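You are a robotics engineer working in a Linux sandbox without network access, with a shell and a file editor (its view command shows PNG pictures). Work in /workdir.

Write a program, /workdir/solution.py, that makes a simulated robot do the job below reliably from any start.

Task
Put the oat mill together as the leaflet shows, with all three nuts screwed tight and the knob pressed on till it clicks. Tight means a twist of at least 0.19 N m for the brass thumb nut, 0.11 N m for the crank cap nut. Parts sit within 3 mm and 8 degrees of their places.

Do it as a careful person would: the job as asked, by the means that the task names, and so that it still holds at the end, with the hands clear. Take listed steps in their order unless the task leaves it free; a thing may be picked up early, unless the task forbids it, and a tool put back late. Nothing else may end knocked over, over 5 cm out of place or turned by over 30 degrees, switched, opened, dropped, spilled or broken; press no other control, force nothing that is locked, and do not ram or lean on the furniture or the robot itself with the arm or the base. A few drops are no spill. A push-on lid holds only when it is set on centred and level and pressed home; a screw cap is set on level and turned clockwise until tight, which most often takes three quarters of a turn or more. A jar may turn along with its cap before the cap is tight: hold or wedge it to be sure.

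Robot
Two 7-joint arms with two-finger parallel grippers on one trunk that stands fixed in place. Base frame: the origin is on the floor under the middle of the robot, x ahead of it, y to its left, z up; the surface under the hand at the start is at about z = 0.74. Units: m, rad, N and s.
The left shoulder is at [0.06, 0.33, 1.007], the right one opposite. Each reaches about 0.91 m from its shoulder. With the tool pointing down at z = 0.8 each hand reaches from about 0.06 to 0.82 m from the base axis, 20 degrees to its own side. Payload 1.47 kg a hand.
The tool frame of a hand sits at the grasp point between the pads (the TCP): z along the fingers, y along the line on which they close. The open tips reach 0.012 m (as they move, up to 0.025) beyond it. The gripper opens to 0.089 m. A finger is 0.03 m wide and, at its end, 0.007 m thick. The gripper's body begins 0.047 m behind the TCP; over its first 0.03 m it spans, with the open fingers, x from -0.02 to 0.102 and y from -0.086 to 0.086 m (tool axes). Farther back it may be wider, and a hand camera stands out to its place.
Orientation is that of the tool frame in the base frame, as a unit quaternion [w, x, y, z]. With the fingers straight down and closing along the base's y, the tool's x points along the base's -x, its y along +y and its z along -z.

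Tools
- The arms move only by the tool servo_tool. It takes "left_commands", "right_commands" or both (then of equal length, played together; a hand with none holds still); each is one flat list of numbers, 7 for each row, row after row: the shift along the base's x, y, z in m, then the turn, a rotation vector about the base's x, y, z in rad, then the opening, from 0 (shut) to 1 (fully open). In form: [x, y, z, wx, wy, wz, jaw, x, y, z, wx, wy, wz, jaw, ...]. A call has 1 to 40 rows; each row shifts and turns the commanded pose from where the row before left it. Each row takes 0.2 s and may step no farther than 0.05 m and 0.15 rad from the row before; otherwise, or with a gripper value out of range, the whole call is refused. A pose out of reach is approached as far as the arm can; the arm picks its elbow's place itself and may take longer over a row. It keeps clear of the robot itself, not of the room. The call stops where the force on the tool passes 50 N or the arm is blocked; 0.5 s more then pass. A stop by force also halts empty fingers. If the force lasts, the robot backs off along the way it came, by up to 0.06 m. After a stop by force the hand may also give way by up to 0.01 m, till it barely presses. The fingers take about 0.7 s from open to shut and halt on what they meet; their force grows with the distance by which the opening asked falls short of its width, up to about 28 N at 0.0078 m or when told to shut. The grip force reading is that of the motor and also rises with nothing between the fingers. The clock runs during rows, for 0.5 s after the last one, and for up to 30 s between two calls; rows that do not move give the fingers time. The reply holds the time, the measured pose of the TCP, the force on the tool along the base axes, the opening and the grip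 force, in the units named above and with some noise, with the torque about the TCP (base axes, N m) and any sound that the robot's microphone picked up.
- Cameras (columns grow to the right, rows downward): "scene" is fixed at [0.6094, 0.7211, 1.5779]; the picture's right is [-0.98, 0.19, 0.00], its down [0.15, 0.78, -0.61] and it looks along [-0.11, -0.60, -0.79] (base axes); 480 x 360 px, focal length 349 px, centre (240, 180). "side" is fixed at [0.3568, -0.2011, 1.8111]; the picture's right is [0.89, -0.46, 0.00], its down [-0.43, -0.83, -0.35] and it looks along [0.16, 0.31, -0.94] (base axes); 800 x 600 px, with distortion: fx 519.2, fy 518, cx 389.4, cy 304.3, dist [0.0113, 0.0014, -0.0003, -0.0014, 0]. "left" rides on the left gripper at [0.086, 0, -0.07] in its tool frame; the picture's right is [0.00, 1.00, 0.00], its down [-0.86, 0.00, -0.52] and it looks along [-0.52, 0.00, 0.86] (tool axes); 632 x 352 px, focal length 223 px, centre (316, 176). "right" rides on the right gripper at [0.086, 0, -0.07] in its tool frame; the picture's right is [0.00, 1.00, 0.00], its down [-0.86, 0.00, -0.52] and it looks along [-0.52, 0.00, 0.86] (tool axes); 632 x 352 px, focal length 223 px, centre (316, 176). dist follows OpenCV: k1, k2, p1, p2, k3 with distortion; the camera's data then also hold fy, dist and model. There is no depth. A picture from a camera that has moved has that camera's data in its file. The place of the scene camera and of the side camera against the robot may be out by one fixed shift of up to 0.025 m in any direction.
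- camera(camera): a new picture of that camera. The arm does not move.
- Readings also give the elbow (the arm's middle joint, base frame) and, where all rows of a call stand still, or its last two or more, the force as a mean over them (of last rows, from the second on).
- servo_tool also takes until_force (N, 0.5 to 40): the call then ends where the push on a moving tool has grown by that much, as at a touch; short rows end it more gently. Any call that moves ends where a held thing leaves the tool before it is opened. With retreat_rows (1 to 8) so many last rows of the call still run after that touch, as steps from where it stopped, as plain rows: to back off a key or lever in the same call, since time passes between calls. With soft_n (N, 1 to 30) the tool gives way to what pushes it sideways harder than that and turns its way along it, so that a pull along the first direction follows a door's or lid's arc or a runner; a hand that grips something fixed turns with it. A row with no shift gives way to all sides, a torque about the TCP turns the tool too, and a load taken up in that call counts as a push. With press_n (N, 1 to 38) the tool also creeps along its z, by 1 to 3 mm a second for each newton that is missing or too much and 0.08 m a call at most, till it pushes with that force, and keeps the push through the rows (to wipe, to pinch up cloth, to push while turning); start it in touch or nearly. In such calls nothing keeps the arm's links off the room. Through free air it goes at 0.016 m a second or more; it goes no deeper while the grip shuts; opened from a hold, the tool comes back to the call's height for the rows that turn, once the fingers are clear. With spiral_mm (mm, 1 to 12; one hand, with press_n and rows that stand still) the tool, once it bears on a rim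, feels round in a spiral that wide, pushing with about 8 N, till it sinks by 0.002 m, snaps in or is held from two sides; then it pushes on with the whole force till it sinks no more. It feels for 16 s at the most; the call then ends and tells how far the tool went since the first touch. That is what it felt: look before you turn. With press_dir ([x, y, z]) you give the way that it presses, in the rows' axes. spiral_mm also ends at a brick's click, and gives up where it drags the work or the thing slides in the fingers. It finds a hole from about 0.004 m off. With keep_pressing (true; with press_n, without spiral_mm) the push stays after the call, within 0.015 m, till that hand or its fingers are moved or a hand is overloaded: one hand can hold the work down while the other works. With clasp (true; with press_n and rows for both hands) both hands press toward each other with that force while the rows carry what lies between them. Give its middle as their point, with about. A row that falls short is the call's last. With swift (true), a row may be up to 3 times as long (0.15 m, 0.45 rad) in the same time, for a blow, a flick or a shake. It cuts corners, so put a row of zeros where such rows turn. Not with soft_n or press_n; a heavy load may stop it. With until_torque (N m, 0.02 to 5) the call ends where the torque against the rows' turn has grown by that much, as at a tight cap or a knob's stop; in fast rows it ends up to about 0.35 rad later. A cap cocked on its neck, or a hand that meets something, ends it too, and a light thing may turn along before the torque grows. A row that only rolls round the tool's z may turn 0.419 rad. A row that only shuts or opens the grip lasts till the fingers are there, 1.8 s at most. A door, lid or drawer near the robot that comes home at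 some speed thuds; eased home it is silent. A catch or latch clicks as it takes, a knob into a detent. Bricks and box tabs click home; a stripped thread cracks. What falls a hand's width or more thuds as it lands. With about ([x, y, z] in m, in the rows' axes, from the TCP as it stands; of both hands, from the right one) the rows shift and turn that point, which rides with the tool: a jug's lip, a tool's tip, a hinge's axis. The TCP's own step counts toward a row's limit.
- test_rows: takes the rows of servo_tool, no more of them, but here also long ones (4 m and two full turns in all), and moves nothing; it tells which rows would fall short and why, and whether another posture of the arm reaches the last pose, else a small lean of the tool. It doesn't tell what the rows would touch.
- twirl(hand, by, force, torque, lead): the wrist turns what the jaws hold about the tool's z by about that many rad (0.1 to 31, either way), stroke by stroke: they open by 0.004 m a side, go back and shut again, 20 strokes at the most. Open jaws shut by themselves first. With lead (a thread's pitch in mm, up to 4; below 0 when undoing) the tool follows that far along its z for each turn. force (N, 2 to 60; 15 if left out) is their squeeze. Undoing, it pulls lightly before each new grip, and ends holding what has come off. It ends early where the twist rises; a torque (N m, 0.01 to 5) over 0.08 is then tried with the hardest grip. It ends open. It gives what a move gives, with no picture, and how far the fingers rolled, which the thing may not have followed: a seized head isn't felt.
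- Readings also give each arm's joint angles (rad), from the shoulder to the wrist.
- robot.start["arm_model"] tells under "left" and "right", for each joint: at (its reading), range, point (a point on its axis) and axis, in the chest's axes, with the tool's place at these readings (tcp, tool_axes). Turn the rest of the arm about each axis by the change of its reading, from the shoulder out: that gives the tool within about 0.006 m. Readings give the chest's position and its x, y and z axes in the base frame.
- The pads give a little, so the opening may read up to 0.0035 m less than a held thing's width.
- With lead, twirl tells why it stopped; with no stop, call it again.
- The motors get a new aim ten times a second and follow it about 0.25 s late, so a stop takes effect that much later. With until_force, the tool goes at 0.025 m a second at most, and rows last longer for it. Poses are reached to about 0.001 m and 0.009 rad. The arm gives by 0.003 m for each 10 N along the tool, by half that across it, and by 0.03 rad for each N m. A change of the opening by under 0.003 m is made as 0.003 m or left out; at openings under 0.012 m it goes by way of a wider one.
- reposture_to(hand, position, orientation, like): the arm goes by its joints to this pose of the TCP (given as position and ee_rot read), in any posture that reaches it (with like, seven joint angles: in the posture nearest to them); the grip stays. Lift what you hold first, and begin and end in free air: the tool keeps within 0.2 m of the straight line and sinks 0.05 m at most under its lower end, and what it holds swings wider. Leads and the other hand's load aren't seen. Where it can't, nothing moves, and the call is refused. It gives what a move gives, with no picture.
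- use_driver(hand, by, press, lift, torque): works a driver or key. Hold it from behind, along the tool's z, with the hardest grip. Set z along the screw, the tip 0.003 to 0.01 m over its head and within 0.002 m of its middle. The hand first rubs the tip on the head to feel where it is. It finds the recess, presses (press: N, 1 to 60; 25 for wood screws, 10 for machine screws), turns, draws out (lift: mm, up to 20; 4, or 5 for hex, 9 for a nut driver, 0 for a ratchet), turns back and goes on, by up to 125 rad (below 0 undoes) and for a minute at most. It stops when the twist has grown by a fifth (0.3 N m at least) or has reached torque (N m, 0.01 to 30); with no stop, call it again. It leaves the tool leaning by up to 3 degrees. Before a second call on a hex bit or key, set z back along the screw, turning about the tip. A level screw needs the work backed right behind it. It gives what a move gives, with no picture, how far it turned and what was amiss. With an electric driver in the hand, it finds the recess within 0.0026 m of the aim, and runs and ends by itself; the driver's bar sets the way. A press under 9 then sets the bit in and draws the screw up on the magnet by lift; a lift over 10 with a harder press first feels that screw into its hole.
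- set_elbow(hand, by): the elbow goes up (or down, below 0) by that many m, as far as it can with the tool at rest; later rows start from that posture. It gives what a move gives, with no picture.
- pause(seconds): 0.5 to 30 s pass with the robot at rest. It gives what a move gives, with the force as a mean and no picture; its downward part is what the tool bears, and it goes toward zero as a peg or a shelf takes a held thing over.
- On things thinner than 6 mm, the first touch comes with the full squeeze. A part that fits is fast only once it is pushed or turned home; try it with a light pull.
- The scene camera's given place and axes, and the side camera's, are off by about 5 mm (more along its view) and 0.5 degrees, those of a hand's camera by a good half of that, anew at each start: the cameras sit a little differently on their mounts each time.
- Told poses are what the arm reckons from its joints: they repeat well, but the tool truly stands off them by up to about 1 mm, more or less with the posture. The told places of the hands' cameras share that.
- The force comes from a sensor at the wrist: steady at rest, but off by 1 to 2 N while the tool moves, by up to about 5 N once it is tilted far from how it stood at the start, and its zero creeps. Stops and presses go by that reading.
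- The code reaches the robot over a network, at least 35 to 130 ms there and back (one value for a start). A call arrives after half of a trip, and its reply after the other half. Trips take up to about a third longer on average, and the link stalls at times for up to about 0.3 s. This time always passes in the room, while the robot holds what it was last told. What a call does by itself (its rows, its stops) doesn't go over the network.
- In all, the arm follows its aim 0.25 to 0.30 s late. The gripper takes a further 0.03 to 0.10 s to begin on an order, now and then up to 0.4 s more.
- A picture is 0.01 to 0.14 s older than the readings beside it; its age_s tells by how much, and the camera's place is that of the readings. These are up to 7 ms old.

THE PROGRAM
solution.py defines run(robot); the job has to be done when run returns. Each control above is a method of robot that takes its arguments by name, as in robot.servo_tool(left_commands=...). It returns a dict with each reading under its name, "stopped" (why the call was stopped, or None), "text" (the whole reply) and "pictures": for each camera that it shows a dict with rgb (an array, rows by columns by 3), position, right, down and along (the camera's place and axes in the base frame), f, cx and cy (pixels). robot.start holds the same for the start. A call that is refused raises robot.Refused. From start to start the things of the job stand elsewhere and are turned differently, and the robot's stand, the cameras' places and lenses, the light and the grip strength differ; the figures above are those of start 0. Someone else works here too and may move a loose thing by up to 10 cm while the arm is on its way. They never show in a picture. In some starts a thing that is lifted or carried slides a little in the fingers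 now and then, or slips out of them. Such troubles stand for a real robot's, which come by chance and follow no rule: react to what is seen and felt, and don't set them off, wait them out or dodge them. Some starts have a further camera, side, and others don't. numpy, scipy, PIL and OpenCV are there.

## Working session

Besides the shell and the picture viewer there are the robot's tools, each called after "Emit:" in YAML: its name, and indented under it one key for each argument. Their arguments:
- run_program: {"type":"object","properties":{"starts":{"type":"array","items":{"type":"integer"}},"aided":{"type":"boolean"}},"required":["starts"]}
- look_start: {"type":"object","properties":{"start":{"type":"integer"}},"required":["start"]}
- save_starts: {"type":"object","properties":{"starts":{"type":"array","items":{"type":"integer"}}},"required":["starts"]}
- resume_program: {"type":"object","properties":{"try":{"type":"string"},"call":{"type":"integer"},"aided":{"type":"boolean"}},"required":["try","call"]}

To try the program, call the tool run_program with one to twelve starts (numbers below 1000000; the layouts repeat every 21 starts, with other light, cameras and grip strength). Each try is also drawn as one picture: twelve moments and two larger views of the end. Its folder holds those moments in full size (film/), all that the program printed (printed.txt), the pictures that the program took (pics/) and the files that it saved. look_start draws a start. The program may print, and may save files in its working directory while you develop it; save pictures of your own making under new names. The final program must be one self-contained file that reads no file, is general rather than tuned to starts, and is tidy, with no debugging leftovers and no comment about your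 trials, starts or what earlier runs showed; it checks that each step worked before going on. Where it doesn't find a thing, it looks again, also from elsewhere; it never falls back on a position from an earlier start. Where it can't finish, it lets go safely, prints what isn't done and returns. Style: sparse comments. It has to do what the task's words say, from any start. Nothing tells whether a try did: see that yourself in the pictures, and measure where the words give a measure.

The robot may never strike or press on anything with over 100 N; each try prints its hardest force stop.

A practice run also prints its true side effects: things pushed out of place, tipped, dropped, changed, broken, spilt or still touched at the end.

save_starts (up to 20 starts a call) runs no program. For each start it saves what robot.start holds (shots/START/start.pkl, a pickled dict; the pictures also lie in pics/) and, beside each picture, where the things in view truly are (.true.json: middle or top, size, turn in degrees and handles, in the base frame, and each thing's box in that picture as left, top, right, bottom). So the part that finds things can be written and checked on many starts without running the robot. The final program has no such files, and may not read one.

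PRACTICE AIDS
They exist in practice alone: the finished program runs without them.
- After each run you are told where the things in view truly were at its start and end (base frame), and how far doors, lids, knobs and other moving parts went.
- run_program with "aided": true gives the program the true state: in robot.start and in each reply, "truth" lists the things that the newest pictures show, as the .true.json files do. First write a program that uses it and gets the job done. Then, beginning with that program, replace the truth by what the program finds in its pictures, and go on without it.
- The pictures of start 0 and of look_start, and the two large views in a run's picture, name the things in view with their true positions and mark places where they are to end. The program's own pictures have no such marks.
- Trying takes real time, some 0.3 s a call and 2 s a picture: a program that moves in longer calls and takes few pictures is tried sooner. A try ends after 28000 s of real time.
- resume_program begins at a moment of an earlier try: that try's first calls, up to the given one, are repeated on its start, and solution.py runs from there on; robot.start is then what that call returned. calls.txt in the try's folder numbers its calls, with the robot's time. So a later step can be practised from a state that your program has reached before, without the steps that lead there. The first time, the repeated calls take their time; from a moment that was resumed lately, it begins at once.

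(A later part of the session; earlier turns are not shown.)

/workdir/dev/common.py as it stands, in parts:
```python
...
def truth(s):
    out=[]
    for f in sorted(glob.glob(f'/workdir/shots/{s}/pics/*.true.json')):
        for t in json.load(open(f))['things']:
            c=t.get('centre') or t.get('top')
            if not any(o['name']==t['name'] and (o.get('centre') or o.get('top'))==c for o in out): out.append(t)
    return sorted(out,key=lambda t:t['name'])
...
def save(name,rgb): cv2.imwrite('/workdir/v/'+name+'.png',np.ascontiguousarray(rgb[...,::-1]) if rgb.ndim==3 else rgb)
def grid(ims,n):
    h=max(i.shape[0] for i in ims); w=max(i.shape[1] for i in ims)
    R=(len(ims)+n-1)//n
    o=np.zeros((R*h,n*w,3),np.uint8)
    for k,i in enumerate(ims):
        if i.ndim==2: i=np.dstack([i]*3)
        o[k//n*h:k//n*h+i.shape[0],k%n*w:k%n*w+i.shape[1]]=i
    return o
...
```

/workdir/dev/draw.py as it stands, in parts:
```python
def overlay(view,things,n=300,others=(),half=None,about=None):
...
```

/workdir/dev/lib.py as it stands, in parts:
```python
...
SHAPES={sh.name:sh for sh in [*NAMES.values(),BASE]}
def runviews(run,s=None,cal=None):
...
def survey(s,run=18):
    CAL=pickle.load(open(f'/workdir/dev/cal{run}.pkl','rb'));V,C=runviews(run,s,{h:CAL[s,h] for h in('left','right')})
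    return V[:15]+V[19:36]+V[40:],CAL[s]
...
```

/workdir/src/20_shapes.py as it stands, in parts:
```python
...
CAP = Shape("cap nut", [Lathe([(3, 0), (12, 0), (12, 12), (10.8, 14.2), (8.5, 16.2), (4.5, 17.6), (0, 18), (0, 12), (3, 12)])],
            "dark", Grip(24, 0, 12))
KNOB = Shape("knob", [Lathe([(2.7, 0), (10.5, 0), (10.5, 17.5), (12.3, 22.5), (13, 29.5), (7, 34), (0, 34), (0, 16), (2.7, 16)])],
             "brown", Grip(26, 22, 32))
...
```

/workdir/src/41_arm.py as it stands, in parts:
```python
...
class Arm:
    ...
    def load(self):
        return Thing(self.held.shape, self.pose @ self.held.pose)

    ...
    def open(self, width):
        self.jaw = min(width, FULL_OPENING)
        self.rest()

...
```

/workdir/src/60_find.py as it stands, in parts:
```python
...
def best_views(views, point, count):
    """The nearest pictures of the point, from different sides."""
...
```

```bash
cd /workdir && cat src/50_bench.py src/60_find.py
```

```text
# The bench and what stands on it

TABLE_HEIGHT = 0.74


def lattice(low, high, cell):
    """Level points in rows along x and columns along y."""
    x, y = np.mgrid[low[0]:high[0]:cell, low[1]:high[1]:cell]
    return np.dstack([x, y, 0 * x])


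def is_red(rgb):
    r, g, b = np.moveaxis(np.float32(rgb), -1, 0)
    return np.float32((r > 1.45 * g + 5) & (g < 1.25 * b + 5))


def spot_base(pictures):
    """Roughly where the red base stands, or None."""
    points = lattice((0.25, -0.6), (0.95, 0.6), 0.004) + (TABLE_HEIGHT + 0.03) * EZ
    red = sum(is_red(sample(np.uint8(picture["rgb"]), pixels(picture, told_pose(picture), points))) for picture in pictures)
    red = cv2.GaussianBlur(red, (0, 0), 10)
    return points.reshape(-1, 3)[red.argmax()] if red.max() > 0.4 else None


def vote(views, maps, points):
    """Mean at the points of one map for each picture."""
    total = sum(sample(np.float32(np.dstack([values * view.free, view.free])), view.pixels(points)) for view, values in zip(views, maps))
    return total[..., 0] / (total[..., 1] + 0.1)


def largest(mask):
    labels, count = ndimage.label(ndimage.binary_opening(mask, iterations=2))
    if not count:
        raise Trouble("the bench is not in the pictures")
    return labels == np.bincount(labels.ravel())[1:].argmax() + 1


def find_base(views, near, height):
    points = lattice(near - 0.25, near + 0.25, 0.002) + (height + 19 * MM) * EZ
    red = points[largest(vote(views, [is_red(view.smooth) for view in views], points) > 0.5)]
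    along = np.linalg.eigh(np.cov(red.T))[1][:, 2]
    pose = frame(np.r_[red.mean(0)[:2], height], spin(bearing(-along * np.sign(along[1]))))
    return Thing(BASE, refine(BASE, pose, views, leeway((10, 10, 2), (0.01, 0.01, 5))))


def find_board(views, base):
    spots = apply(base.pose, lattice((-0.12, -0.12), (0.12, 0.12), 0.004).reshape(-1, 3))
    _, pose = max(scan(BOARD, spin(np.arange(-6, 7) * DEG) @ base.pose, spots + BOARD.centre, views[::2]), key=lambda entry: entry[0])
    pose = refine(BOARD, pose, views, leeway((5, 5, 0.1), (0.01, 0.01, 1)))
    ways = [[Thing(shape, T @ frame((x * MM, y * MM, 0))) for shape, x, y in FIXTURES] for T in (pose, pose @ spin(np.pi))]
    return Thing(BOARD, pose), max(ways, key=lambda things: sum(agreement(thing.shape, thing.pose, views) for thing in things))


def find_leaflet(points, table):
    """The leaflet on its stand, from the feature points that lie over the table."""
    slope = np.arctan2(*CARD.box[1, :2])
    ways = heading(np.arange(0, 360, 0.5) * DEG)
    feet = ways @ points.T - (points[:, 2] - table) * np.tan(slope)
    counts = np.array([np.histogram(row, 1000, (-2, 2))[0] for row in feet])
    best, foot = np.unravel_index(ndimage.uniform_filter1d(counts, 2, axis=1).argmax(), counts.shape)
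    on_card = abs(feet[best] - (foot * 0.004 - 2)) < 0.004
    if on_card.sum() < 150:
        return []
    back, across = ways[best], np.cross(ways[best], EZ)
    middle = np.median(feet[best, on_card]) * back + np.percentile(points[on_card] @ across, [0.5, 99.5]).mean() * across
    return [Thing(CARD, frame(middle + table * EZ, np.c_[back, EZ, across]))]


class Bench:
    def __init__(self, views, cloud, near):
        counts, levels = np.histogram(cloud[:, 2], 80, (TABLE_HEIGHT - 0.04, TABLE_HEIGHT + 0.04))
        peaks = levels[np.argsort(-counts * (counts == ndimage.maximum_filter1d(counts, 7)))[:3]]
        self.base = max((find_base(views, near, height) for height in peaks), key=lambda base: agreement(BASE, base.pose, views))
        self.board, self.fixtures = find_board(views, self.base)
        self.table = self.board.pose[2, 3] + BOARD.box[0, 2]
        self.loose, self.fitted = [], []

        local = lattice((-1, -0.5), (1, 0.6), 0.005) + BOARD.box[0, 2] * EZ
        points = apply(self.board.pose, local)
        green = vote(views, [self.tints(view) @ [1, 0, 0.6] < -0.03 for view in views], points) > 0.5
        top = local[largest(green | self.on_board(points, 0.01))]
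        self.extent = np.array([top.min(0), top.max(0)])[:, :2]
        self.leaflet = find_leaflet(cloud[self.on_table(cloud) & (cloud[:, 2] > self.table + 0.03)], self.table)
        self.scenery = np.concatenate([apply(self.board.pose, BOARD.creases), *self.walls(cloud)])

    def walls(self, cloud):
        """A side of the table counts as walled unless floor was seen beyond it."""
        floor = apply(inv(self.board.pose), cloud[abs(cloud[:, 2]) < 0.03])[:, 0]
        for edge in self.extent[:, 0]:
            if (floor / edge > 1.15).sum() < 10:
                wall = np.roll(lattice((-0.6, 0), (0.5, 0.6), 0.02), 1, -1).reshape(-1, 3)
                yield apply(self.board.pose, wall + edge * EX)

    def tints(self, view):
        """Redness, brightness and blueness of each pixel, as logarithms and against the board's colour."""
        at = view.pixels(apply(self.board.pose, lattice(*BOARD.box, 0.005)))
        shades = np.log(view.smooth + 8)
        shades[..., ::2] -= shades[..., 1:2]
        board = sample(shades, at)[sample(view.free, at) > 0]
        if len(board) > 200:
            view.camera.board_shade = np.median(board[board[:, 1] >= np.median(board[:, 1])], axis=0)
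        return shades - view.camera.board_shade

    def on_table(self, points, rim=0.0):
        local = (points - self.board.pose[:3, 3]) @ self.board.pose[:3, :2]
        return ((local > self.extent[0] - rim) & (local < self.extent[1] + rim)).all(-1)

    def on_board(self, points, rim=0.0):
        local = abs((points - self.board.pose[:3, 3]) @ self.board.pose[:3, :2])
        return (local[..., 0] < BOARD.box[1, 0] + rim) & (local[..., 1] < BOARD.box[1, 1] + rim)

    def ground(self, points, rim=0.0):
        return self.table - BOARD.box[0, 2] * self.on_board(points, rim)

    def things(self, without=None):
        return [thing for thing in (self.base, *self.fixtures, *self.leaflet, *self.fitted, *self.loose) if thing is not without]

    def around(self, thing, distance=0.06):
        return [other for other in self.things(thing) if norm(other.skin - thing.centre).min() < distance + thing.shape.radius]

    def obstacles(self, without=None):
        return np.concatenate([self.scenery] + [thing.skin for thing in self.things(without)])

    def gaps(self, Ts, boxes, points, enough):
        """Clearance of the boxes at each pose; the ground is known well and needs half as much."""
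        corners = apply_all(Ts, box_corners(boxes))
        gaps = np.minimum(2 * (corners[..., 2] - self.ground(corners, MM)).min(1), enough)
        above = gaps > 0
        gaps[above] = np.minimum(gaps[above], box_gaps(Ts[above], boxes, points, enough))
        return gaps


# Finding parts

CELL = 3 * MM


def scan(shape, turns, spots, views, ground=None):
    """For each turn of the shape, its best match with the pictures when its middle is at one of the spots."""
    middle = spots.mean(0)
    for R in turns:
        T = frame(middle, R) @ frame(-shape.centre)
        shifts = spots - middle
        if ground:
            low = apply(T, shape.hull)
            low = low[low[:, 2] < low[:, 2].min() + 0.01]
            shifts[:, 2] = (ground(low + shifts[:, None]) - low[:, 2]).max(1)
            lift = shifts[:, 2].mean() * EZ
            T, shifts = shifted(T, lift), shifts - lift
        total, count = np.zeros(len(spots)), 10
        for view in views:
            points, _, normals, _ = view.edges(shape, T)
            if len(points):
                every = slice(None, None, 1 + len(points) // 70)
                grain = sample(view.soft_grain, view.pixels(points[every] + shifts[:, None]))
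                total += grain.reshape(len(spots), -1) @ doubled(normals[every]).ravel()
                count += grain.shape[1]
        yield total.max() / count, shifted(T, shifts[total.argmax()])


def oddness(bench, view):
    """How far each pixel's colour is from that of the bare board or table behind it, and where that can be told."""
    height, width = view.free.shape
    rays = view.rays(np.mgrid[:width, :height].T.reshape(-1, 2)).reshape(height, width, 3)
    behind = view.eye + rays * ((bench.board.pose[2, 3] - view.eye[2]) / np.minimum(rays[..., 2:], -1e-3))
    known = bench.on_table(behind, -0.01) & (view.free > 0) & (rays[..., 2] < -0.4)
    for card in bench.leaflet:
        at = view.pixels(card.skin)
        at = at[(abs(at) < 900).all(1)]
        if len(at):
            known &= cv2.fillConvexPoly(np.ones_like(view.free), cv2.convexHull(np.int32(at)), 0) > 0
    tints, odd = bench.tints(view) * np.float32([12, 3.5, 10]), np.zeros((height, width), np.float32)
    for part in (known & bench.on_board(behind), known & ~bench.on_board(behind)):
        if part.sum() < 2000:
            known &= ~part
            continue
        bare = np.median(tints[part], axis=0)
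        for tolerance in (1.5, 0.6):
            weight = np.float32(part * (np.exp(-(norm(tints - bare) / tolerance) ** 2) + 1e-3))[..., None]
            blend = cv2.blur(cv2.blur(np.dstack([tints * weight, weight]), (71, 71)), (71, 71))
            bare = blend[..., :3] / np.maximum(blend[..., 3:], 1e-9)
        odd[part] = norm(tints - bare)[part]
    return np.dstack([np.minimum(cv2.blur(odd, (3, 3)), 1), np.float32(known)])


def occupancy(views, maps, points):
    """How surely something stands at the points: it has to stand out in all the pictures that show them."""
    odd, known = np.moveaxis([sample(values, view.pixels(points)) for view, values in zip(views, maps)], -1, 0)
    return (known.sum(0) + 0.1) / ((known / (odd + 0.05)).sum(0) + 2)


@functools.lru_cache(None)
def attitudes(shape):
    """Turns in which the shape may rest: those that leave it about upright, and all the others."""
    step = min(0.35, 7 * MM / shape.radius)
    if shape.long:
        rolls, pitches = np.arange(-180, 180, 22.5) * DEG, (0, 14 * DEG) if shape is CRANK else (0,)
        angles = itertools.product(spread(0, shape.period, 0.7 * step), pitches, rolls)
    else:
        tilts = np.array([0, 87]) * DEG if shape is AXLE else np.linspace(0, np.pi, 1 + 2 * round(np.pi / 2 / step))
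        angles = [(yaw, tilt, 0) for tilt in tilts for yaw in spread(0, 2 * np.pi, step / (np.sin(tilt) + 1e-6))]
    turns = Rotation.from_euler("ZYX", list(angles)).as_matrix()
    turns = turns[lean(turns) < (91 if shape in REVERSIBLE else 181) * DEG]
    return turns[lean(turns) < 32 * DEG], turns[lean(turns) >= 32 * DEG]


def best_views(views, point, count):
    """The nearest pictures of the point, from different sides."""
    views = [view for view in views if view.shows(point + 0.012 * np.r_[np.eye(3), -np.eye(3)]).all()]
    ways = np.array([view.eye - point for view in views]).reshape(-1, 3)
    costs, chosen = norm(ways), []
    for _ in range(min(count, len(views))):
        k = costs.argmin()
        chosen.append(views[k])
        costs *= 1 + np.exp(-(norm(unit(ways) - unit(ways[k])) / 0.3) ** 2)
        costs[k] = np.inf
    return chosen


def best_spin(shape, T, views, others=()):
    """The pose turned about the part's own axis so that its lugs or flats match best."""
    if shape.long or not shape.period:
        return T
    return max(T @ spin(np.arange(0, shape.period, 4 * DEG)), key=lambda option: agreement(shape, option, views, others))


def match(bench, shape, turns, spots, views):
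    """The best fit of the shape in one of the turns near the spots, and how well its edges agree."""
    middle = spots.mean(0)
    views = best_views(views, middle, 10)
    others = bench.around(Thing(shape, frame(middle)), 0.08)
    fits = []
    for _, T in sorted(scan(shape, turns, spots, views[:4], bench.ground), key=lambda entry: -entry[0])[:3]:
        T = refine(shape, T, views, leeway((6, 6, 2), 10), (3, 2, 1.5, 1), others)
        fits.append((agreement(shape, T, views, others), T))
    T = best_spin(shape, max(fits, key=lambda entry: entry[0])[1], views, others)
    T = refine(shape, T, views, leeway(2, 5), (1.5, 1), others)
    return agreement(shape, T, views, others), T
```

```bash
cd /workdir && cat src/70_plan.py src/80_job.py
```

```text
# Choosing grasps

PITCHES = np.r_[-35:40:5, 40:100:10] * DEG
ROOMY, TIGHT = 7 * MM, 1.5 * MM
SPREADS = (16 * MM, 7 * MM)
RELEASE = 9 * MM

Plan = collections.namedtuple("Plan", "cost arm grasp spread")


def purchase(shape, grasp):
    """Length in millimetres over which the pads bear on the shape."""
    grip = shape.grip
    tip = fingertip(grip.width)
    middle = apply(grasp, tip * EZ)[0]
    best = 0
    for x in middle + np.arange(-12, 13, 4) * MM if len(grip.offsets) > 1 else [0]:
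        on_pad = apply(inv(grasp), x * EX + spread(grip.low, grip.high, 0.5)[:, None] * EZ * MM)
        inset = np.minimum(15 * MM - abs(on_pad[:, 0]), 19 * MM - abs(tip - 19 * MM - on_pad[:, 2]))
        best = max(best, 0.5 * (inset / (4 * MM)).clip(0, 1).sum())
    return best


@functools.lru_cache(None)
def grasps(shape):
    """Tool poses in the shape's frame with their costs, the best first."""
    grip, found = shape.grip, []
    tip = fingertip(grip.width)
    heights = np.arange(max(grip.low - 5, grip.high - 25), grip.high + 6, 1.5)
    for pitch, x, aside, z in itertools.product(PITCHES, grip.offsets, (0, -4, 4, -8, 8), heights):
        if aside and len(grip.offsets) > 1:
            continue
        grasp = frame(np.array([x + aside, 0, z]) * MM, DOWN @ rot(pitch * EY)) @ frame(-tip * EZ)
        hold = purchase(shape, grasp)
        if hold > 3:
            weakness = 6 / min(hold, 16) + 5 / (1 + min(purchase(shape, shifted(grasp, 6 * MM * EZ)), 16))
            found.append((weakness + abs(x) / 50 + abs(aside) / 25 + 0.3 * abs(pitch) + 0.2 * (pitch < 0), grasp))
    return sorted(found, key=lambda entry: entry[0])


def is_axial(grasp):
    return lean(grasp) > 175 * DEG and norm(grasp[:2, 3]) < 2.5 * MM


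def turns(step):
    return np.arange(0, 360, step) * DEG


class Site:
    """Where a hand takes or leaves a part: prices tool poses by reach and by room."""

    def __init__(self, bench, pose, rise, without=None):
        self.bench, self.pose, self.rise = bench, pose, rise
        points = bench.obstacles(without)
        self.points = points[norm(points - pose[:3, 3]) < 0.4]

    def costs(self, arms, Ts, boxes):
        costs = np.array([np.maximum(arm.strain(Ts), arm.strain(shifted(Ts, self.rise * EZ))) for arm in arms])
        possible = np.isfinite(costs).any(0)
        gaps = self.bench.gaps(Ts[possible], boxes, self.points, ROOMY)
        costs[:, possible] += np.where(gaps > TIGHT, 4 * (1 - gaps / ROOMY) ** 3, np.inf)
        return costs


def plan_grasp(arms, shape, source, target, accept=lambda arm, grasp: True):
    """The best grasp that suits both sites, or None."""
    width, yaws = shape.grip.width, shape.grip.yaws
    fits = abs(wrap(yaws[:, None] - yaws, shape.period or DEG)) < DEG
    best = Plan(np.inf, None, None, None)
    for cost, grasp in grasps(shape):
        if cost > best.cost:
            break
        spun = spin(yaws) @ grasp
        tilts = sum(np.pi - lean(site.pose @ spun).max() for site in (source, target))
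        if cost + tilts ** 2 / 2 > best.cost:
            continue
        leaving = target.costs(arms, target.pose @ spun, swept_boxes(width, width + RELEASE))
        costs = cost + np.where(fits, leaving[:, None], np.inf).min(2)
        keep = costs.min(0) < best.cost
        keep[keep] = box_gaps(spun[keep], hand_boxes(width + 3 * MM), shape.skin, MM) > 0
        spun, costs = spun[keep], costs[:, keep]
        for narrow, opening in enumerate(SPREADS if keep.any() else ()):
            total = costs + 0.5 * narrow + source.costs(arms, source.pose @ spun, swept_boxes(width, width + opening))
            for a, k in np.argwhere(total < best.cost):
                if total[a, k] < best.cost and accept(arms[a], spun[k]):
                    best = Plan(total[a, k], arms[a], spun[k], opening)
    return best if best.arm else None


# The job

Step = collections.namedtuple("Step", "shape x seat lips torque", defaults=(None,))
Step.__doc__ = "A part's place in the mill (mm), and the heights at which it meets other parts on its way down."

ROD_TOP, AXLE_TOP, HEX_TOP = (BASE, 168), (AXLE, 189), (AXLE, 178)
LEAFLET = [Step(CUP, 0, 20, [(BASE, 23)]),
           Step(SIEVE, 0, 51, [(CUP, 57)]),
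           Step(POST, -ROD_X, 20, [ROD_TOP]),
           Step(POST, ROD_X, 20, [ROD_TOP]),
           Step(DECK, 0, 76, [ROD_TOP]),
           Step(AXLE, 0, 76, [(DECK, 88)]),
           Step(CONE, 0, 91, [AXLE_TOP, HEX_TOP]),
           Step(RING, 0, 88, [AXLE_TOP, (DECK, 96)]),
           Step(HOPPER, 0, 96, [AXLE_TOP, (RING, 110)]),
           Step(POST, -ROD_X, 88, [ROD_TOP]),
           Step(POST, ROD_X, 88, [ROD_TOP]),
           Step(BRIDGE, 0, 144, [AXLE_TOP, HEX_TOP, ROD_TOP]),
           Step(NUT, -ROD_X, 156, [ROD_TOP], 0.19),
           Step(NUT, ROD_X, 156, [ROD_TOP], 0.19),
           Step(CRANK, 0, 156, [AXLE_TOP, HEX_TOP]),
           Step(CAP, 0, 180, [AXLE_TOP], 0.11),
           Step(KNOB, PIN_X, 180, [(CRANK, 196)])]


class Job:
    def __init__(self, robot):
        self.robot = robot
        self.arms = [Arm(robot, side) for side in ("left", "right")]
        self.bench = Bench()

    # Moving about

    def route(self, arm, goal):
        """Two poses over the arm's start and its goal, with a clear way through them."""
        boxes, points = arm.boxes(), self.bench.obstacles()

        def clear(path, margin):
            return self.bench.gaps(path, boxes, points, margin + MM).min() >= margin

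        ends = np.array([arm.pose, goal])
        margins = self.bench.gaps(ends, boxes, points, 8 * MM) - 2 * MM
        for margin in (25 * MM, 10 * MM):
            for height in np.arange(ends[:, 2, 3].min(), self.bench.table + 0.42, 0.025):
                over = [arm.drawn_in(shifted(T, max(height - T[2, 3], 0) * EZ)) for T in ends]
                if (arm.reaches(np.array(over)).all() and clear(arm.sweep(*over), margin)
                        and all(clear(line(end, T, 0.01), least) for end, T, least in zip(ends, over, margins))):
                    return over
        raise Trouble("no clear way")

    def with_room(self, arm, T):
        """T, raised and drawn in as far as it takes for the hand to stand free."""
        Ts = np.array([arm.drawn_in(shifted(T, rise * EZ)) for rise in np.arange(0, 0.25, 0.015)])
        free = arm.reaches(Ts) & (self.bench.gaps(Ts, arm.boxes(), self.bench.obstacles(), 0.01) > 8 * MM)
        if not free.any():
            raise Trouble("no room for the hand")
        return Ts[np.argmax(free)]

    def travel(self, arm, goal):
        for other in self.arms:
            if other is not arm and goal is not arm.parking and not is_near(other.pose, other.parking, 0.02):
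                self.travel(other, other.parking)
        first, second = self.route(arm, goal)
        for go, T in ((arm.move, first), (arm.reposture, second), (arm.move, goal)):
            if not is_near(arm.pose, T, MM) and go(T):
                raise Trouble("the arm was stopped on its way")

    # Picking

    def pick(self, thing, plan):
        arm, shape = plan.arm, thing.shape
        width = shape.grip.width
        arm.open(width + plan.spread)
        self.travel(arm, arm.drawn_in(thing.pose @ plan.grasp @ frame(-0.06 * EZ)))
        views = [arm.look()]
        thing.pose = refine(shape, thing.pose, views, leeway((5, 5, 0.1), (0.1, 0.1, 3)), others=self.bench.around(thing))
        arm.move(thing.pose @ plan.grasp @ frame(-0.035 * EZ), rest=0)
        if arm.move(thing.pose @ plan.grasp, step=4 * MM, until_force=6):
            raise Trouble("the fingers met something")
        views.append(arm.look())
        thing.pose = refine(shape, thing.pose, views, leeway((2, 2, 0.3), (0.1, 0.1, 3)), others=self.bench.around(thing))
        arm.open(0)
        if abs(arm.width + MM - width) > 3.5 * MM:
            raise Trouble("missed the " + shape.name)
        self.bench.loose.remove(thing)
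        arm.held = Thing(shape, squared(shape, inv(arm.pose) @ thing.pose))
        arm.move(shifted(arm.aim, 0.03 * EZ), step=6 * MM)
        self.check_load(arm, [arm.look()])

    def check_load(self, arm, views):
        held = arm.held
        twist = 0.1 if held.shape.grip.flat else 2
        views, down = [view.from_tool() for view in views], unit(-arm.pose[2, :3] * [1, 0, 1])
        slides = np.arange(0, 16) * MM
        slide = max(slides, key=lambda by: agreement(held.shape, shifted(held.pose, by * down), views) - 0.04 * (by > 0))
        stiffness = leeway((0.3, 0.5, 1.5 if slide else 0.2), (0.1, 0.2, twist), upright_axes(held.pose))
        held.pose = refine(held.shape, shifted(held.pose, slide * down), views, stiffness, (2, 1.5, 1, 1))

    # Fitting

    def mate(self, shape):
        return next(thing for thing in (self.bench.base, *self.bench.fitted) if thing.shape is shape)

    def place_at(self, step, lip, height):
        """Pose of the part at this height in the mill when it is in line with the lip."""
        base, mate = self.bench.base.pose, self.mate(lip[0]).pose
        spot = apply(mate, [step.x * MM, 0, base[2, 3] + lip[1] * MM - mate[2, 3]])
        yaw = bearing(base[:3, 0]) + wrap(bearing(mate[:3, 0]) - bearing(base[:3, 0]), lip[0].period or 1e-6)
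        return frame(np.r_[spot[:2], base[2, 3] + height * MM], spin(yaw))

    def site(self, step, without=None):
        return Site(self.bench, self.place_at(step, step.lips[-1], step.seat), (step.lips[0][1] + 10 - step.seat) * MM, without)

    def best_turn(self, arm, site):
        options = spin(turns(arm.held.shape.period / DEG or 5))
        width = arm.held.shape.grip.width
        costs = site.costs([arm], site.pose @ options @ inv(arm.held.pose), swept_boxes(width, width + RELEASE))[0]
        if not np.isfinite(costs).any():
            raise Trouble("the part cannot be set down as it is held")
        return options[np.argmin(costs)]

    def insert(self, arm, step):
        turn = self.best_turn(arm, self.site(step))

        def tool(lip, height):
            return self.place_at(step, lip, height) @ turn @ inv(arm.held.pose)

        over = tool(step.lips[0], step.lips[0][1] + 12)
        views = []
        for side in (-1, 1):
            self.travel(arm, self.with_room(arm, shifted(over, 0.05 * side * over[:3, 1])))
            views.append(arm.look())
        self.travel(arm, over)
        for lip, below in zip(step.lips, [lip[1] + 3 for lip in step.lips[1:]] + [step.seat + 1]):
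            views.append(arm.look())
            self.check_load(arm, views[-2:])
            mate = self.mate(lip[0])
            mate.pose = refine(mate.shape, mate.pose, views, leeway((2, 2, 0.3), (2, 2, 0.3) if lip[0] is AXLE else (0.1, 0.1, 1)),
                               others=self.bench.around(mate))
            arm.move(tool(lip, self.height(arm)), step=4 * MM, rest=0)
            self.lower(arm, lip[1] + 4, 5)
            if step.torque or step.shape is KNOB:
                self.lower(arm, step.seat, 1)
                return
            self.sink(arm, max(lip[1] - 15, below), 1.2, 12 if lip is HEX_TOP and step.shape is not BRIDGE else 0.7)
        self.lower(arm, step.seat + 8, 5)
        self.lower(arm, step.seat - 2, 1.2)
        arm.look()

    def sink(self, arm, height, pace, twist):
        for radius in (0.8, 1.3, 2):
            if self.lower(arm, height, pace) < height + 1:
                return
            share = np.linspace(0, 1, 19)[1:]
            size = np.minimum(1, 5 * np.minimum(share, 1 - share))
            centre = arm.load.centre
            arm.follow([shifted(turned(arm.aim, twist * DEG * np.sin(3 * np.pi * s) * EZ, centre), r * heading(5 * np.pi * s))
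                        for s, r in zip(share, size * radius * MM)], press_n=3, press_dir=[0, 0, -1])

    def height(self, arm):
        return (arm.load.pose[2, 3] - self.bench.base.pose[2, 3]) / MM

    def lower(self, arm, height, pace):
        if self.height(arm) > height + 0.5:
            arm.move(shifted(arm.aim, (height - self.height(arm)) * MM * EZ), step=pace * MM, rest=2, until_force=4)
        return self.height(arm)

    def let_go(self, arm, things):
        thing = arm.load
        arm.held = None
        arm.open(thing.shape.grip.width + RELEASE)
        things.append(thing)
        arm.move(shifted(arm.aim, 0.03 * EZ), step=8 * MM)
        return thing


def is_near(A, B, distance):
    return norm((A - B)[:3, 3]) + 0.05 * norm(rotvec(A @ inv(B))) < distance


def upright_axes(pose):
    """Axes in the tool frame: across the held part, along the closing line, and along the part."""
    z = pose[:3, 2]
    x = unit(np.cross(EY, z))
    return np.c_[x, np.cross(z, x), z]


def squared(shape, pose):
    """The part's pose in the tool frame once the pads have centred and straightened it."""
    grip = shape.grip
    pivot = apply(pose, min(grip.high * MM, apply(inv(pose), 0.017 * EZ)[2]) * EZ)
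    if len(grip.offsets) > 1:
        pivot = pivot - pose[:3, 0] * (pose[:3, 0] @ (pivot - 0.017 * EZ))
    closing = bearing(pose[1, :3])
    if grip.flat:
        closing -= min(wrap(closing - np.pi / 2 - grip.yaws), key=abs)
    return shifted(turned(pose, swing(pose[:3, :3] @ heading(closing), EY), pivot), -pivot[1] * EY)
```

```bash
cd /workdir; for f in hook lib common draw ed prep t4 t5 e1 e3 q fits vs; do echo "#### $f"; cat dev/$f.py; done; ls runs | tail -30; ls dev
```

```text
#### hook


import pickle,time,traceback,sys
np.set_printoptions(suppress=True,precision=2,linewidth=170)
LOG=open('log.txt','w');VIEWS=[];CALLS=[0]
def log(*a): print(*a,file=LOG,flush=True)
class Spy:
    def __init__(s,r): s.r=r;s.start=r.start;s.Refused=r.Refused
    def __getattr__(s,n):
        def f(**k):
            CALLS[0]+=1
            r=getattr(s.r,n)(**k)
            if n=='camera': return r
            h=k.get('hand') or ('left' if 'left_commands' in k else 'right')
            rows=np.reshape(k.get(h+'_commands',[]),(-1,7))
            o={a:b for a,b in k.items() if a not in('hand','position','orientation','like',h+'_commands')}
            ex={a:b for a,b in r.items() if not a.startswith(('left_','right_','chest')) and a not in('text','t','pictures','truth','stops so far') and 'joints allow' not in a and not a.startswith('stopped in') and b is not None}
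            if 'stopped' in ex: ex['stopped']=ex['stopped'].replace('; the commanded pose is now the measured one','').replace('the force on the tool changed by as much as was asked','touch')
            more=[l for l in r['text'].split('\n') if l.strip() and l.split(':')[0] not in r]
            log(f"  #{CALLS[0]} {r['t']:.0f}s {h[0]} {n[:5]}",*([len(rows),(rows[:,:3].sum(0)*1e3).round(1)] if len(rows) else []),o or '','->',(np.array(r[h+'_position'])*1e3).round(1),'F',np.round(r.get(h+'_mean force',r[h+'_contact_force']),1),'w%.1f'%(r[h+'_width']*1e3),ex or '',more or '')
            return r
        return f
def spy(cls,name,after=None,before=None):
    g=isinstance(cls,dict);f=cls[name] if g else getattr(cls,name)
    def w(*a,**k):
        if before: before(*a,**k)
        r=f(*a,**k)
        if after: after(r,*a,**k)
        return r
    if g: cls[name]=w
    else: setattr(cls,name,w)
def _look(v,a):
    v.n=len(VIEWS);v.call=CALLS[0];VIEWS.append(dict(v.picture,side=a.side,tag='',width=a.width,tool=a.pose,call=CALLS[0],held=a.held and (a.held.shape.name,a.held.pose)))
spy(Arm,'look',_look)
FITS=[]
def _ref(T,sh,T0,views,*a,**k):
    who=sys._getframe(2).f_code.co_name
    if who in QUIET or not views: return
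    d=inv(T0)@T
    log(f'  fit{len(FITS)} {who} {sh.name} v{[v.n for v in views]}',pp(T),'moved',((apply(T,sh.centre)-apply(T0,sh.centre))*1e3).round(1),(rotvec(T@inv(T0))/DEG).round(1),'ag %.2f'%agreement(sh,T,views[-1:],k.get('others',())))
    im=overlay(views[-1],[(sh,T)],240,k.get('others',()));cv2.putText(im,f'{len(FITS)} {who}',(2,12),0,.45,(255,0,0),1);FITS.append(im)
QUIET=set()
spy(globals(),'refine',_ref)
def dump():
    for v in VIEWS: v['rgb']=cv2.imencode('.png',np.uint8(v['rgb']))[1]
    pickle.dump(VIEWS,open('views.pkl','wb'));pickle.dump([cv2.imencode('.jpg',f)[1] for f in FITS],open('fits.pkl','wb'))
#### lib
from common import *
import time
exec(compile(''.join(open(f).read() for f in sorted(glob.glob('/workdir/src/*.py'))),'solution','exec'))
exec(open('/workdir/dev/draw.py').read())
NAMES={'flour cup':CUP,'flour sieve':SIEVE,'spacer post':POST,'burr deck':DECK,'mill axle':AXLE,'cone burr':CONE,'ring burr':RING,'mill hopper':HOPPER,'mill bridge':BRIDGE,'mill crank':CRANK,'brass thumb nut':NUT,'crank cap nut':CAP,'knob':KNOB}
def mkviews(V):
    C={h:Camera() for h in('left','right')}
    for v in V: C[v['side']].mounts.append(inv(v['tool'])@told_pose(v))
    out=[]
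    for v in V:
        w=View(v,C[v['side']],v['width']);w.tag=v['tag'];w.side=v['side'];out.append(w)
    return out,C
def rundir(run,s=None): return glob.glob(f'/workdir/runs/{run:03d}_start{"*" if s is None else s}')[0]
SHAPES={sh.name:sh for sh in [*NAMES.values(),BASE]}
def runviews(run,s=None,cal=None):
    V=pickle.load(open(rundir(run,s)+'/views.pkl','rb'))
    for v in V:
        if v['rgb'].ndim<3: v['rgb']=cv2.imdecode(v['rgb'],1)
    W,C=mkviews(V)
    for v,w in zip(V,W):
        if v.get('held'): w.load=[Thing(SHAPES[v['held'][0]],v['tool']@v['held'][1])]
        if 'error' in v: C[v['side']].error=v['error']
    for i,w in enumerate(W): w.n=i
    for h,x in (cal or {}).items(): x=np.array(x);C[h].error=frame(x[:3]*MM,rot(x[3:]*DEG))
    return W,C
def vplane(v,O,U,W,ur,vr,s=6,step=5):
    Pp=v.pose;return plane(dict(v.picture,position=Pp[:3,3],right=Pp[:3,0],down=Pp[:3,1],along=Pp[:3,2]),O,U,W,ur,vr,s,step)
def survey(s,run=18):
    CAL=pickle.load(open(f'/workdir/dev/cal{run}.pkl','rb'));V,C=runviews(run,s,{h:CAL[s,h] for h in('left','right')})
    return V[:15]+V[19:36]+V[40:],CAL[s]
def pmap(f,xs):
    import multiprocessing as mp
    cv2.setNumThreads(1)
    with mp.get_context('fork').Pool(2) as p: return p.map(f,xs,1)
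#### common
import os;os.environ["OPENBLAS_NUM_THREADS"]="1"
import json,pickle,glob,numpy as np,cv2
def truth(s):
    out=[]
    for f in sorted(glob.glob(f'/workdir/shots/{s}/pics/*.true.json')):
        for t in json.load(open(f))['things']:
            c=t.get('centre') or t.get('top')
            if not any(o['name']==t['name'] and (o.get('centre') or o.get('top'))==c for o in out): out.append(t)
    return sorted(out,key=lambda t:t['name'])
def start(s): return pickle.load(open(f'/workdir/shots/{s}/start.pkl','rb'))
def save(name,rgb): cv2.imwrite('/workdir/v/'+name+'.png',np.ascontiguousarray(rgb[...,::-1]) if rgb.ndim==3 else rgb)
def grid(ims,n):
    h=max(i.shape[0] for i in ims); w=max(i.shape[1] for i in ims)
    R=(len(ims)+n-1)//n
    o=np.zeros((R*h,n*w,3),np.uint8)
    for k,i in enumerate(ims):
        if i.ndim==2: i=np.dstack([i]*3)
        o[k//n*h:k//n*h+i.shape[0],k%n*w:k%n*w+i.shape[1]]=i
    return o
def L(run,n): return pickle.load(open(glob.glob(f'/workdir/runs/{run:03d}_*/{n}.pkl')[0],'rb'))
def proj(p,X):
    d=np.asarray(X,float)-p['position']; z=d@p['along']
    return np.stack([p['cx']+p['f']*(d@p['right'])/z,p['cy']+p['f']*(d@p['down'])/z],-1)
def rect(p,X,half=.04,n=400,interp=cv2.INTER_CUBIC):
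    """virtual camera looking at X, upright"""
    X=np.array(X,float); a=X-p['position']; D=np.linalg.norm(a); a/=D
    r=-p['right']+a*(a@p['right']); r/=np.linalg.norm(r); d=np.cross(a,r)
    g=np.linspace(-half,half,n); U,V=np.meshgrid(g,g)
    uv=(proj(p,X+U[...,None]*r+V[...,None]*d)-.5).astype(np.float32)
    return cv2.remap(p['rgb'],uv[...,0],uv[...,1],interp)
def ray(p,u,v):
    d=p['along']+p['right']*(u-p['cx'])/p['f']+p['down']*(v-p['cy'])/p['f']; return p['position'],d/np.linalg.norm(d)
def tri(rs):
    A=sum(np.eye(3)-np.outer(d,d) for o,d in rs); b=sum((np.eye(3)-np.outer(d,d))@o for o,d in rs); return np.linalg.solve(A,b)
def onz(p,u,v,z):
    o,d=ray(p,u,v); return o+d*(z-o[2])/d[2]
np.set_printoptions(suppress=True,precision=4,linewidth=170)
def plane(p,O,U,V,ur,vr,s=5,step=10):
    """rectify onto plane O+u*U+v*V (mm), with a grid"""
    u=np.arange(ur[0]*s,ur[1]*s)/s; v=np.arange(vr[0]*s,vr[1]*s)/s; A,B=np.meshgrid(u,v)
    uv=(proj(p,np.array(O)+1e-3*(A[...,None]*np.array(U)+B[...,None]*np.array(V)))-.5).astype(np.float32)
    im=cv2.remap(p['rgb'],uv[...,0],uv[...,1],cv2.INTER_CUBIC); o=im.copy()
    for a in range(int(np.ceil(ur[0]/step))*step,ur[1],step): x=int((a-ur[0])*s); cv2.line(o,(x,0),(x,9999),(0,200,255),1); cv2.putText(im,str(a),(x+1,10),0,.35,(255,0,0),1)
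    for a in range(int(np.ceil(vr[0]/step))*step,vr[1],step): y=int((a-vr[0])*s); cv2.line(o,(0,y),(9999,y),(0,200,255),1); cv2.putText(im,str(a),(0,y-1),0,.35,(255,0,0),1)
    return cv2.addWeighted(im,.75,o,.25,0)
import os
if os.path.exists("/workdir/v/a.png"): os.remove("/workdir/v/a.png")
#### draw
def overlay(view,things,n=300,others=(),half=None,about=None):
    sh,T=things[0]
    X=apply(T,sh.centre) if about is None else about; half=half or sh.radius*1.15
    P=view.pose;a=unit(X-P[:3,3]);r=unit(-P[:3,0]+a*(a@P[:3,0]));d=np.cross(a,r);D=norm(X-P[:3,3])
    g=np.linspace(-half,half,n);U,W=np.meshgrid(g,g)
    im=sample(view.rgb,view.pixels(X+U[...,None]*r+W[...,None]*d),cv2.INTER_CUBIC).copy()
    for k,(sh,T) in enumerate(things):
        q=view.edges(sh,T,others)[0]-P[:3,3]
        for u,v in zip((q@r)/(q@a)*D,(q@d)/(q@a)*D):
            if max(abs(u),abs(v))<half: cv2.circle(im,(int((u/half+1)/2*(n-1)*16),int((v/half+1)/2*(n-1)*16)),9,[(0,255,255),(255,0,255)][min(k,1)],-1,cv2.LINE_AA,4)
    return im
def pp(T): return f'[{T[0,3]*1e3:.1f} {T[1,3]*1e3:.1f} {T[2,3]*1e3:.1f} yaw {bearing(T[:3,0])/DEG:.1f} lean {lean(T)/DEG:.1f}@{bearing(T[:3,2])/DEG:.0f}]'
#### ed
def sub(p,*prs):
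    import glob
    p=glob.glob('/workdir/src/'+p+'*')[0] if p[0].isdigit() else p
    s=open(p).read()
    for a,b in zip(prs[::2],prs[1::2]):
        assert a in s,(p,a); s=s.replace(a,b)
    open(p,'w').write(s)
#### prep
import sys
from lib import *
run=int(sys.argv[1]);OUT={}
for d in sorted(glob.glob(f'/workdir/runs/{run:03d}_start*')):
    s=int(d.split('start')[1]);V,C=runviews(run,s);Pc=[]
    for h in C:
        Pc.append(calibrate([v for v in V if v.side==h][:15]));E=C[h].error;OUT[s,h]=np.r_[E[:3,3]*1e3,rotvec(E)/DEG]
    OUT[s]=np.concatenate(Pc);print(s,[round(np.median(p[abs(p[:,2]-.749)<.002,2])*1e3,2).item() for p in Pc],end='; ')
pickle.dump(OUT,open(f'cal{run}.pkl','wb'))
#### t4

def find_red(pics):
    gx,gy=np.meshgrid(np.arange(.25,.85,.004),np.arange(-.45,.45,.004),indexing='ij');X=np.dstack([gx,gy,gx*0+.767]);S=0
    for p in pics:
        im=np.float32(sample(np.uint8(p['rgb']),pixels(p,told_pose(p),X)))
        S=S+cv2.blur(np.float32((im[...,0]>1.45*im[...,1]+5)&(im[...,1]<1.25*im[...,2]+5)),(20,20))
    return X.reshape(-1,3)[np.argmax(cv2.GaussianBlur(S,(0,0),6))]
SURVEY=[(-.15,.40,0,0,0),(-.15,.26,150,0,0),(-.15,.13,-80,0,-20),(-.15,0,-150,0,0),(-.08,.03,-150,-22,0),(-.05,0,-90,20,0),(0,.02,-30,0,0),(-.03,.04,80,0,20),
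        (-.08,.10,150,-22,0),(0,.16,90,20,0),(0,.30,150,0,0),(0,.40,80,0,0),(0,.36,-80,0,0)]
LOW=[(0,.38,-140),(0,.24,-90),(0,.24,120),(-.12,.36,90),(-.13,.22,0),(-.15,.18,-110),(-.17,.03,-30),(-.17,.05,110)]
def poses(a,m):
    for dx,dy,yaw,pitch,roll in SURVEY:
        p=np.array([m[0]+dx,m[1]+a.sign*dy,1.02])
        yield a.drawn_in(upright_tool(p,bearing(p-a.shoulder)+a.sign*yaw*DEG)@frame(R=rot(np.array([a.sign*roll,pitch,0])*DEG))),'high'
    for dx,dy,yaw in LOW:
        p=np.array([m[0]+dx,m[1]+a.sign*dy,.945])
        yield a.drawn_in(upright_tool(p,bearing(p-a.shoulder)+a.sign*yaw*DEG)),'low'
def run(robot):
    robot=Spy(robot);A=[Arm(robot,h) for h in('left','right')]
    for a in A: a.reposture(a.parking)
    m=find_red([*robot.start['pictures'].values(),robot.camera(camera='scene')['pictures']['scene']]);log(m)
    for a in A:
        for T,tag in poses(a,m):
            (a.move if tag=='low' else a.reposture)(T);a.look();VIEWS[-1]['tag']=tag
        a.move(shifted(a.aim,.08*EZ));a.reposture(a.parking)
    dump()
#### t5

def run(robot):
    robot=Spy(robot);A=[Arm(robot,h) for h in('left','right')]
    for a in A: a.reposture(a.parking)
    m=np.array([.68,.09,.76]);a=A[0]
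    def series():
        a.look();a.look()
        for k in range(3): a.read(robot.pause(seconds=.5));a.look()
    for T,tag in list(poses(a,m))[:13]:
        a.reposture(T);series()
    for d in([0,-.05,0],[-.05,0,0],[0,0,-.05]):
        a.move(shifted(a.aim,d));series()
    dump()
#### e1

def run(robot):
    try: go(Spy(robot))
    except Exception: log(traceback.format_exc())
    dump()
def go(robot):
    J=Job(robot);b=J.bench=world21()
    for a in J.arms:
        x=np.array(CAL21[a.side]);a.camera.error=frame(x[:3]*MM,rot(x[3:]*DEG));a.reposture(a.parking)
    for st in LEAFLET:
        log('STEP',st.shape.name)
        ps=[(plan_grasp(J.arms,st.shape,Site(b,th.pose,.03,th),J.site(st,th),lambda a,g:not st.torque or is_axial(g)),th) for th in b.loose if th.shape is st.shape]
        p,th=min(ps,key=lambda e:e[0].cost if e[0] else 99)
        if p is None:
            spot=Site(b,P(520,60,749),.03,th);p=plan_grasp(J.arms,st.shape,Site(b,th.pose,.03,th),spot);a=p.arm;J.pick(th,p)
            T=spot.pose@J.best_turn(a,spot)@inv(a.held.pose);J.travel(a,shifted(T,.008*EZ));J.lower(a,-1,1);th=J.let_go(a,b.loose)
            p=plan_grasp(J.arms,st.shape,Site(b,th.pose,.03,th),J.site(st,th),lambda a,g:is_axial(g))
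        log('plan',p.cost,p.arm.side,'lean',180-lean(p.grasp)/DEG);a=p.arm
        for i in range(2):
            try: J.pick(th,p);J.insert(a,st);break
            except Trouble as e:
                log('TROUBLE',e);a.held=None;b.loose.append(th)
                a.open(1);J.travel(a,th.pose@p.grasp@frame(-.08*EZ));th.pose=refine(th.shape,th.pose,[a.look()],leeway((9,9,.1),(.1,.1,9)),(12,8,6,4,2,1))
        log('HEIGHT',J.height(a),'want',st.seat)
        if st.torque:
            for i in range(4):
                r=a.read(robot.twirl(hand=a.side,by=25,lead=1,torque=st.torque*1.4));a.look()
                if r['stopped']: break
        if st.shape is KNOB:
            a.rest(10,press_n=20,press_dir=[0,0,-1]);a.look()
        th=J.let_go(a,b.fitted)
        th.pose=refine(th.shape,th.pose,[a.look()],leeway((2,2,.3),(.3,.3,1)),others=b.around(th))
#### e3

def run(robot):
    try: go(Spy(robot))
    except Exception: log(traceback.format_exc())
    dump()
PIN=Shape('pin',[tube(0,2.5,0,16)],'metal',Grip(12,1,16))
def go(robot):
    log(list(robot.start.keys()))
    robot.start.setdefault('arm_model',MODEL)
    J=Job(robot);b=J.bench=world21();Lf,Rt=J.arms
    for a in J.arms:
        x=np.array(CAL21[a.side]);a.camera.error=frame(x[:3]*MM,rot(x[3:]*DEG))
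    for st in LEAFLET[:15]:
        th=[t for t in b.loose if t.shape is st.shape][0];th.pose=J.site(st).pose;b.loose.remove(th);b.fitted.append(th)
    Lf.jaw=Lf.width;Lf.move(shifted(Lf.aim,.02*EZ))
    for st in LEAFLET[15:]:
        log('STEP',st.shape.name);th=[t for t in b.loose if t.shape is st.shape][0]
        p=plan_grasp(J.arms,st.shape,Site(b,th.pose,.03,th),J.site(st,th))
        log('plan',p.cost,p.arm.side,'lean',180-lean(p.grasp)/DEG);a=p.arm
        J.pick(th,p);J.insert(a,st);log('HEIGHT',J.height(a),'want',st.seat);a.look()
        th=J.let_go(a,b.fitted)
        th.pose=refine(th.shape,th.pose,[a.look()],leeway((2,2,.3),(.3,.3,1)),others=b.around(th))
        if st.torque:
            c=th.pose[:3,3];pin=J.mate(CRANK).pose@frame((.075,0,.024));site=Site(b,pin,.02)
            ring=heading(np.arange(0,6.28,.08))
            site.points=np.r_[site.points,np.concatenate([c+ring*r+z*EZ for z,r in[(z,.045) for z in np.arange(0,.04,.01)]+[(z,.085) for z in np.arange(.04,.08,.01)]+[(z,.135) for z in np.arange(.07,.18,.01)]+[(z,.15) for z in np.arange(.18,.4,.01)]])]
            h=plan_grasp([Rt],PIN,site,site);T=pin@h.grasp;log('hold',h.cost,pp(T))
            Rt.open(.02);J.travel(Rt,T@frame(-.03*EZ));Rt.move(T,.004,until_force=5);Rt.open(0);Rt.look();Rt.parking,pk=Rt.pose,Rt.parking
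            Lf.open(.036);T=upright_tool(c+EZ*.027,bearing(c-Lf.shoulder)+2.4);J.travel(Lf,T);Lf.look()
            for i in range(5):
                r=Lf.read(robot.twirl(hand='left',by=25,lead=1,torque=st.torque*1.5));Lf.look();log(r['right_contact_force'],r['left_torque'],Lf.joints)
                if r['stopped']: break
            Lf.aim=Lf.pose;J.travel(Lf,Lf.parking);Rt.parking=pk;Rt.open(.02);Rt.move(Rt.aim@frame(-.03*EZ));Rt.look()
        else:
            a.open(0);c=th.pose[:3,3];T=upright_tool(c+EZ*.07,bearing(c-a.shoulder))@frame(EZ*.025)@frame(R=rot(EY*.15))@frame(-EZ*.025);J.travel(a,T);a.look()
            a.move(shifted(T,-.015*EZ),.001,until_force=3)
            for f in(5,10,15,20,25,30,36):
                a.rest(6,press_n=f,press_dir=[0,0,-1])
                if 'heard' in a.reply: break
            a.rest(6,press_n=f,press_dir=[0,0,-1])
            a.move(T);a.look();J.travel(a,a.parking)
#### q
from lib import *
def job(s):
    V,cloud=survey(s);b=Bench(V,cloud,spot_base(start(s)['pictures'].values()));out=[]
    X=apply(b.board.pose,lattice(b.extent[0]+.02,[.55,.17],CELL));X[...,2]=b.ground(X)+.012;TI={id(v):b.tints(v) for v in V}
    br=cv2.GaussianBlur(vote(V,[(t[...,0]>.2)&(t[...,1]<-.7)&(t[...,2]<-.05)&(t[...,2]>-.45) for t in TI.values()],X),(0,0),3)
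    L=[(NAMES[t['name']],np.array(t['centre']),t['tilt']) for t in truth(s) if t['name'] in NAMES]+[(KNOB,X.reshape(-1,3)[br.argmax()],85)]
    for sh,c,tilt in L:
        t=time.time();spots=lattice(c-.01,c+.011,CELL).reshape(-1,3)+c[2]*EZ
        sc,T=match(b,sh,attitudes(sh)[int(tilt>35)],spots,V);vs=best_views(V,c,8);P=apply(T,sh.bulk)
        col=np.median(np.concatenate([sample(TI[id(v)],v.pixels(P[v.shows(P)])) for v in vs]),0)
        out.append((s,sh.name,sc,T,norm(apply(T,sh.centre)-c)*1e3,lean(T)/DEG-tilt,col,time.time()-t,overlay(vs[0],[(sh,T)],110)))
    return out
R=sum(pmap(job,range(12)),[]);pickle.dump(R,open('true18.pkl','wb'))
for n in SHAPES:
    r=[x for x in R if x[1]==n]
    if r: print(n,'score',np.percentile([x[2] for x in r],[0,15,50,100]).round(2),'err',np.percentile([x[4] for x in r],[50,100]).round(1),'tilt',np.percentile([abs(x[5]) for x in r],[50,100]).round(1),'col',np.mean([x[6] for x in r],0).round(2),np.std([x[6] for x in r],0).round(2),'t',np.mean([x[7] for x in r]).round(1),[len(a) for a in attitudes(SHAPES[n])])
save('a',grid([x[8] for x in R],17))
#### fits
import sys
from common import *
d=glob.glob(f'/workdir/runs/{int(sys.argv[1]):03d}_start{sys.argv[2]}')[0]
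F=pickle.load(open(d+'/fits.pkl','rb'));ix=eval('np.r_['+sys.argv[3]+']') if len(sys.argv)>3 else range(len(F))
save('a',grid([cv2.imdecode(F[i],1) for i in ix],min(8,len(ix))))
#### vs
import sys
from common import *
d=glob.glob(f'/workdir/runs/{int(sys.argv[1]):03d}_start{sys.argv[2]}')[0]
F=pickle.load(open(d+'/views.pkl','rb'));ix=eval('np.r_['+sys.argv[3]+']')
save('a',grid([cv2.putText(cv2.imdecode(F[i]['rgb'],1),str(i),(3,15),0,.6,(255,0,0),2) for i in ix],min(3,len(ix))))
006_start0
007_start0
008_start0
008_start16
008_start3
008_start4
008_start6
008_start7
009_start21
010_start21
011_start21
012_start21
013_start21
014_start21
015_start21
016_start21
017_start21
018_start0
018_start1
018_start10
018_start11
018_start2
018_start3
018_start4
018_start5
018_start6
018_start7
018_start8
018_start9
019_start4
ba.py
ba2.py
cal18.pkl
common.py
draw.py
e1.py
e2.py
e3.py
ed.py
explib.py
f1.py
fits.py
hook.py
lib.py
prep.py
q.py
q2.py
t1.py
t2.py
t3.py
t4.py
t5.py
true18.pkl
vs.py
world21.py
```

View /workdir/start0/pics/000_side.png

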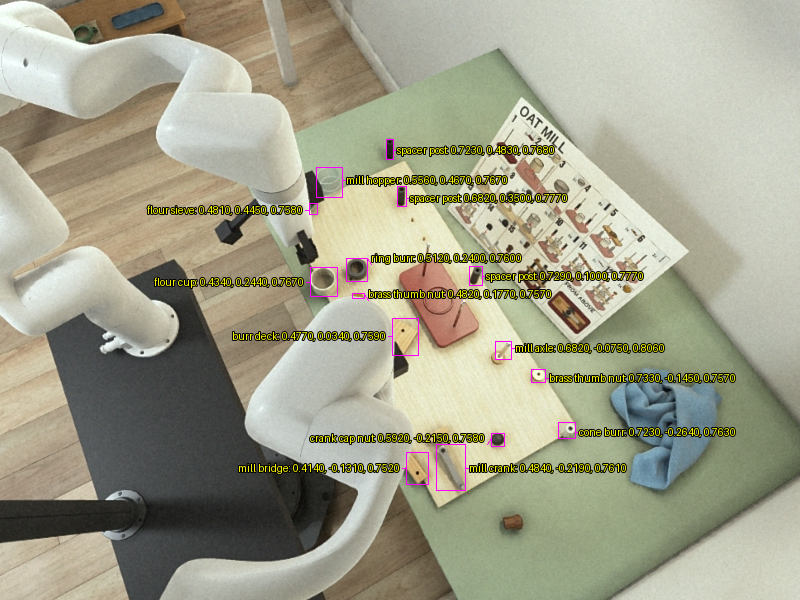

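```bash
cd /workdir/dev && cat > q.py <<'E'
from lib import *
R=pickle.load(open('true18.pkl','rb'));ims=[]
V,C=runviews(17)
for i,v in enumerate(V):
    if v.load and v.load[0].shape in(CAP,KNOB): ims.append(overlay(v,[(v.load[0].shape,v.load[0].pose)],200,half=.025))
for s in (0,6):
    V,cloud=survey(s)
    for x in R:
        if x[0]==s and (x[1] in('cap nut',) or s==6 and x[1]=='thumb nut'):
            ims+=[overlay(v,[(SHAPES[x[1]],x[3])],200,half=.025) for v in best_views(V,x[3][:3,3],5)]
save('a',grid(ims,8));print([t for t in truth(6) if 'nut' in t['name']])
E
python q.py
```

```text
[{'name': 'brass thumb nut', 'centre': [0.557, -0.334, 0.753], 'size': [0.026, 0.026, 0.016], 'yaw': 1.0, 'tilt': 90, 'foot_top_z': [0.737, 0.768]}, {'name': 'brass thumb nut', 'centre': [0.359, -0.123, 0.757], 'size': [0.026, 0.026, 0.016], 'yaw': 63.0, 'tilt': 0, 'foot_top_z': [0.749, 0.765], 'box': [0, 45, 6, 60]}, {'name': 'crank cap nut', 'centre': [0.442, -0.265, 0.758], 'size': [0.024, 0.024, 0.018], 'yaw': -90.0, 'tilt': 0, 'foot_top_z': [0.749, 0.767]}]
```

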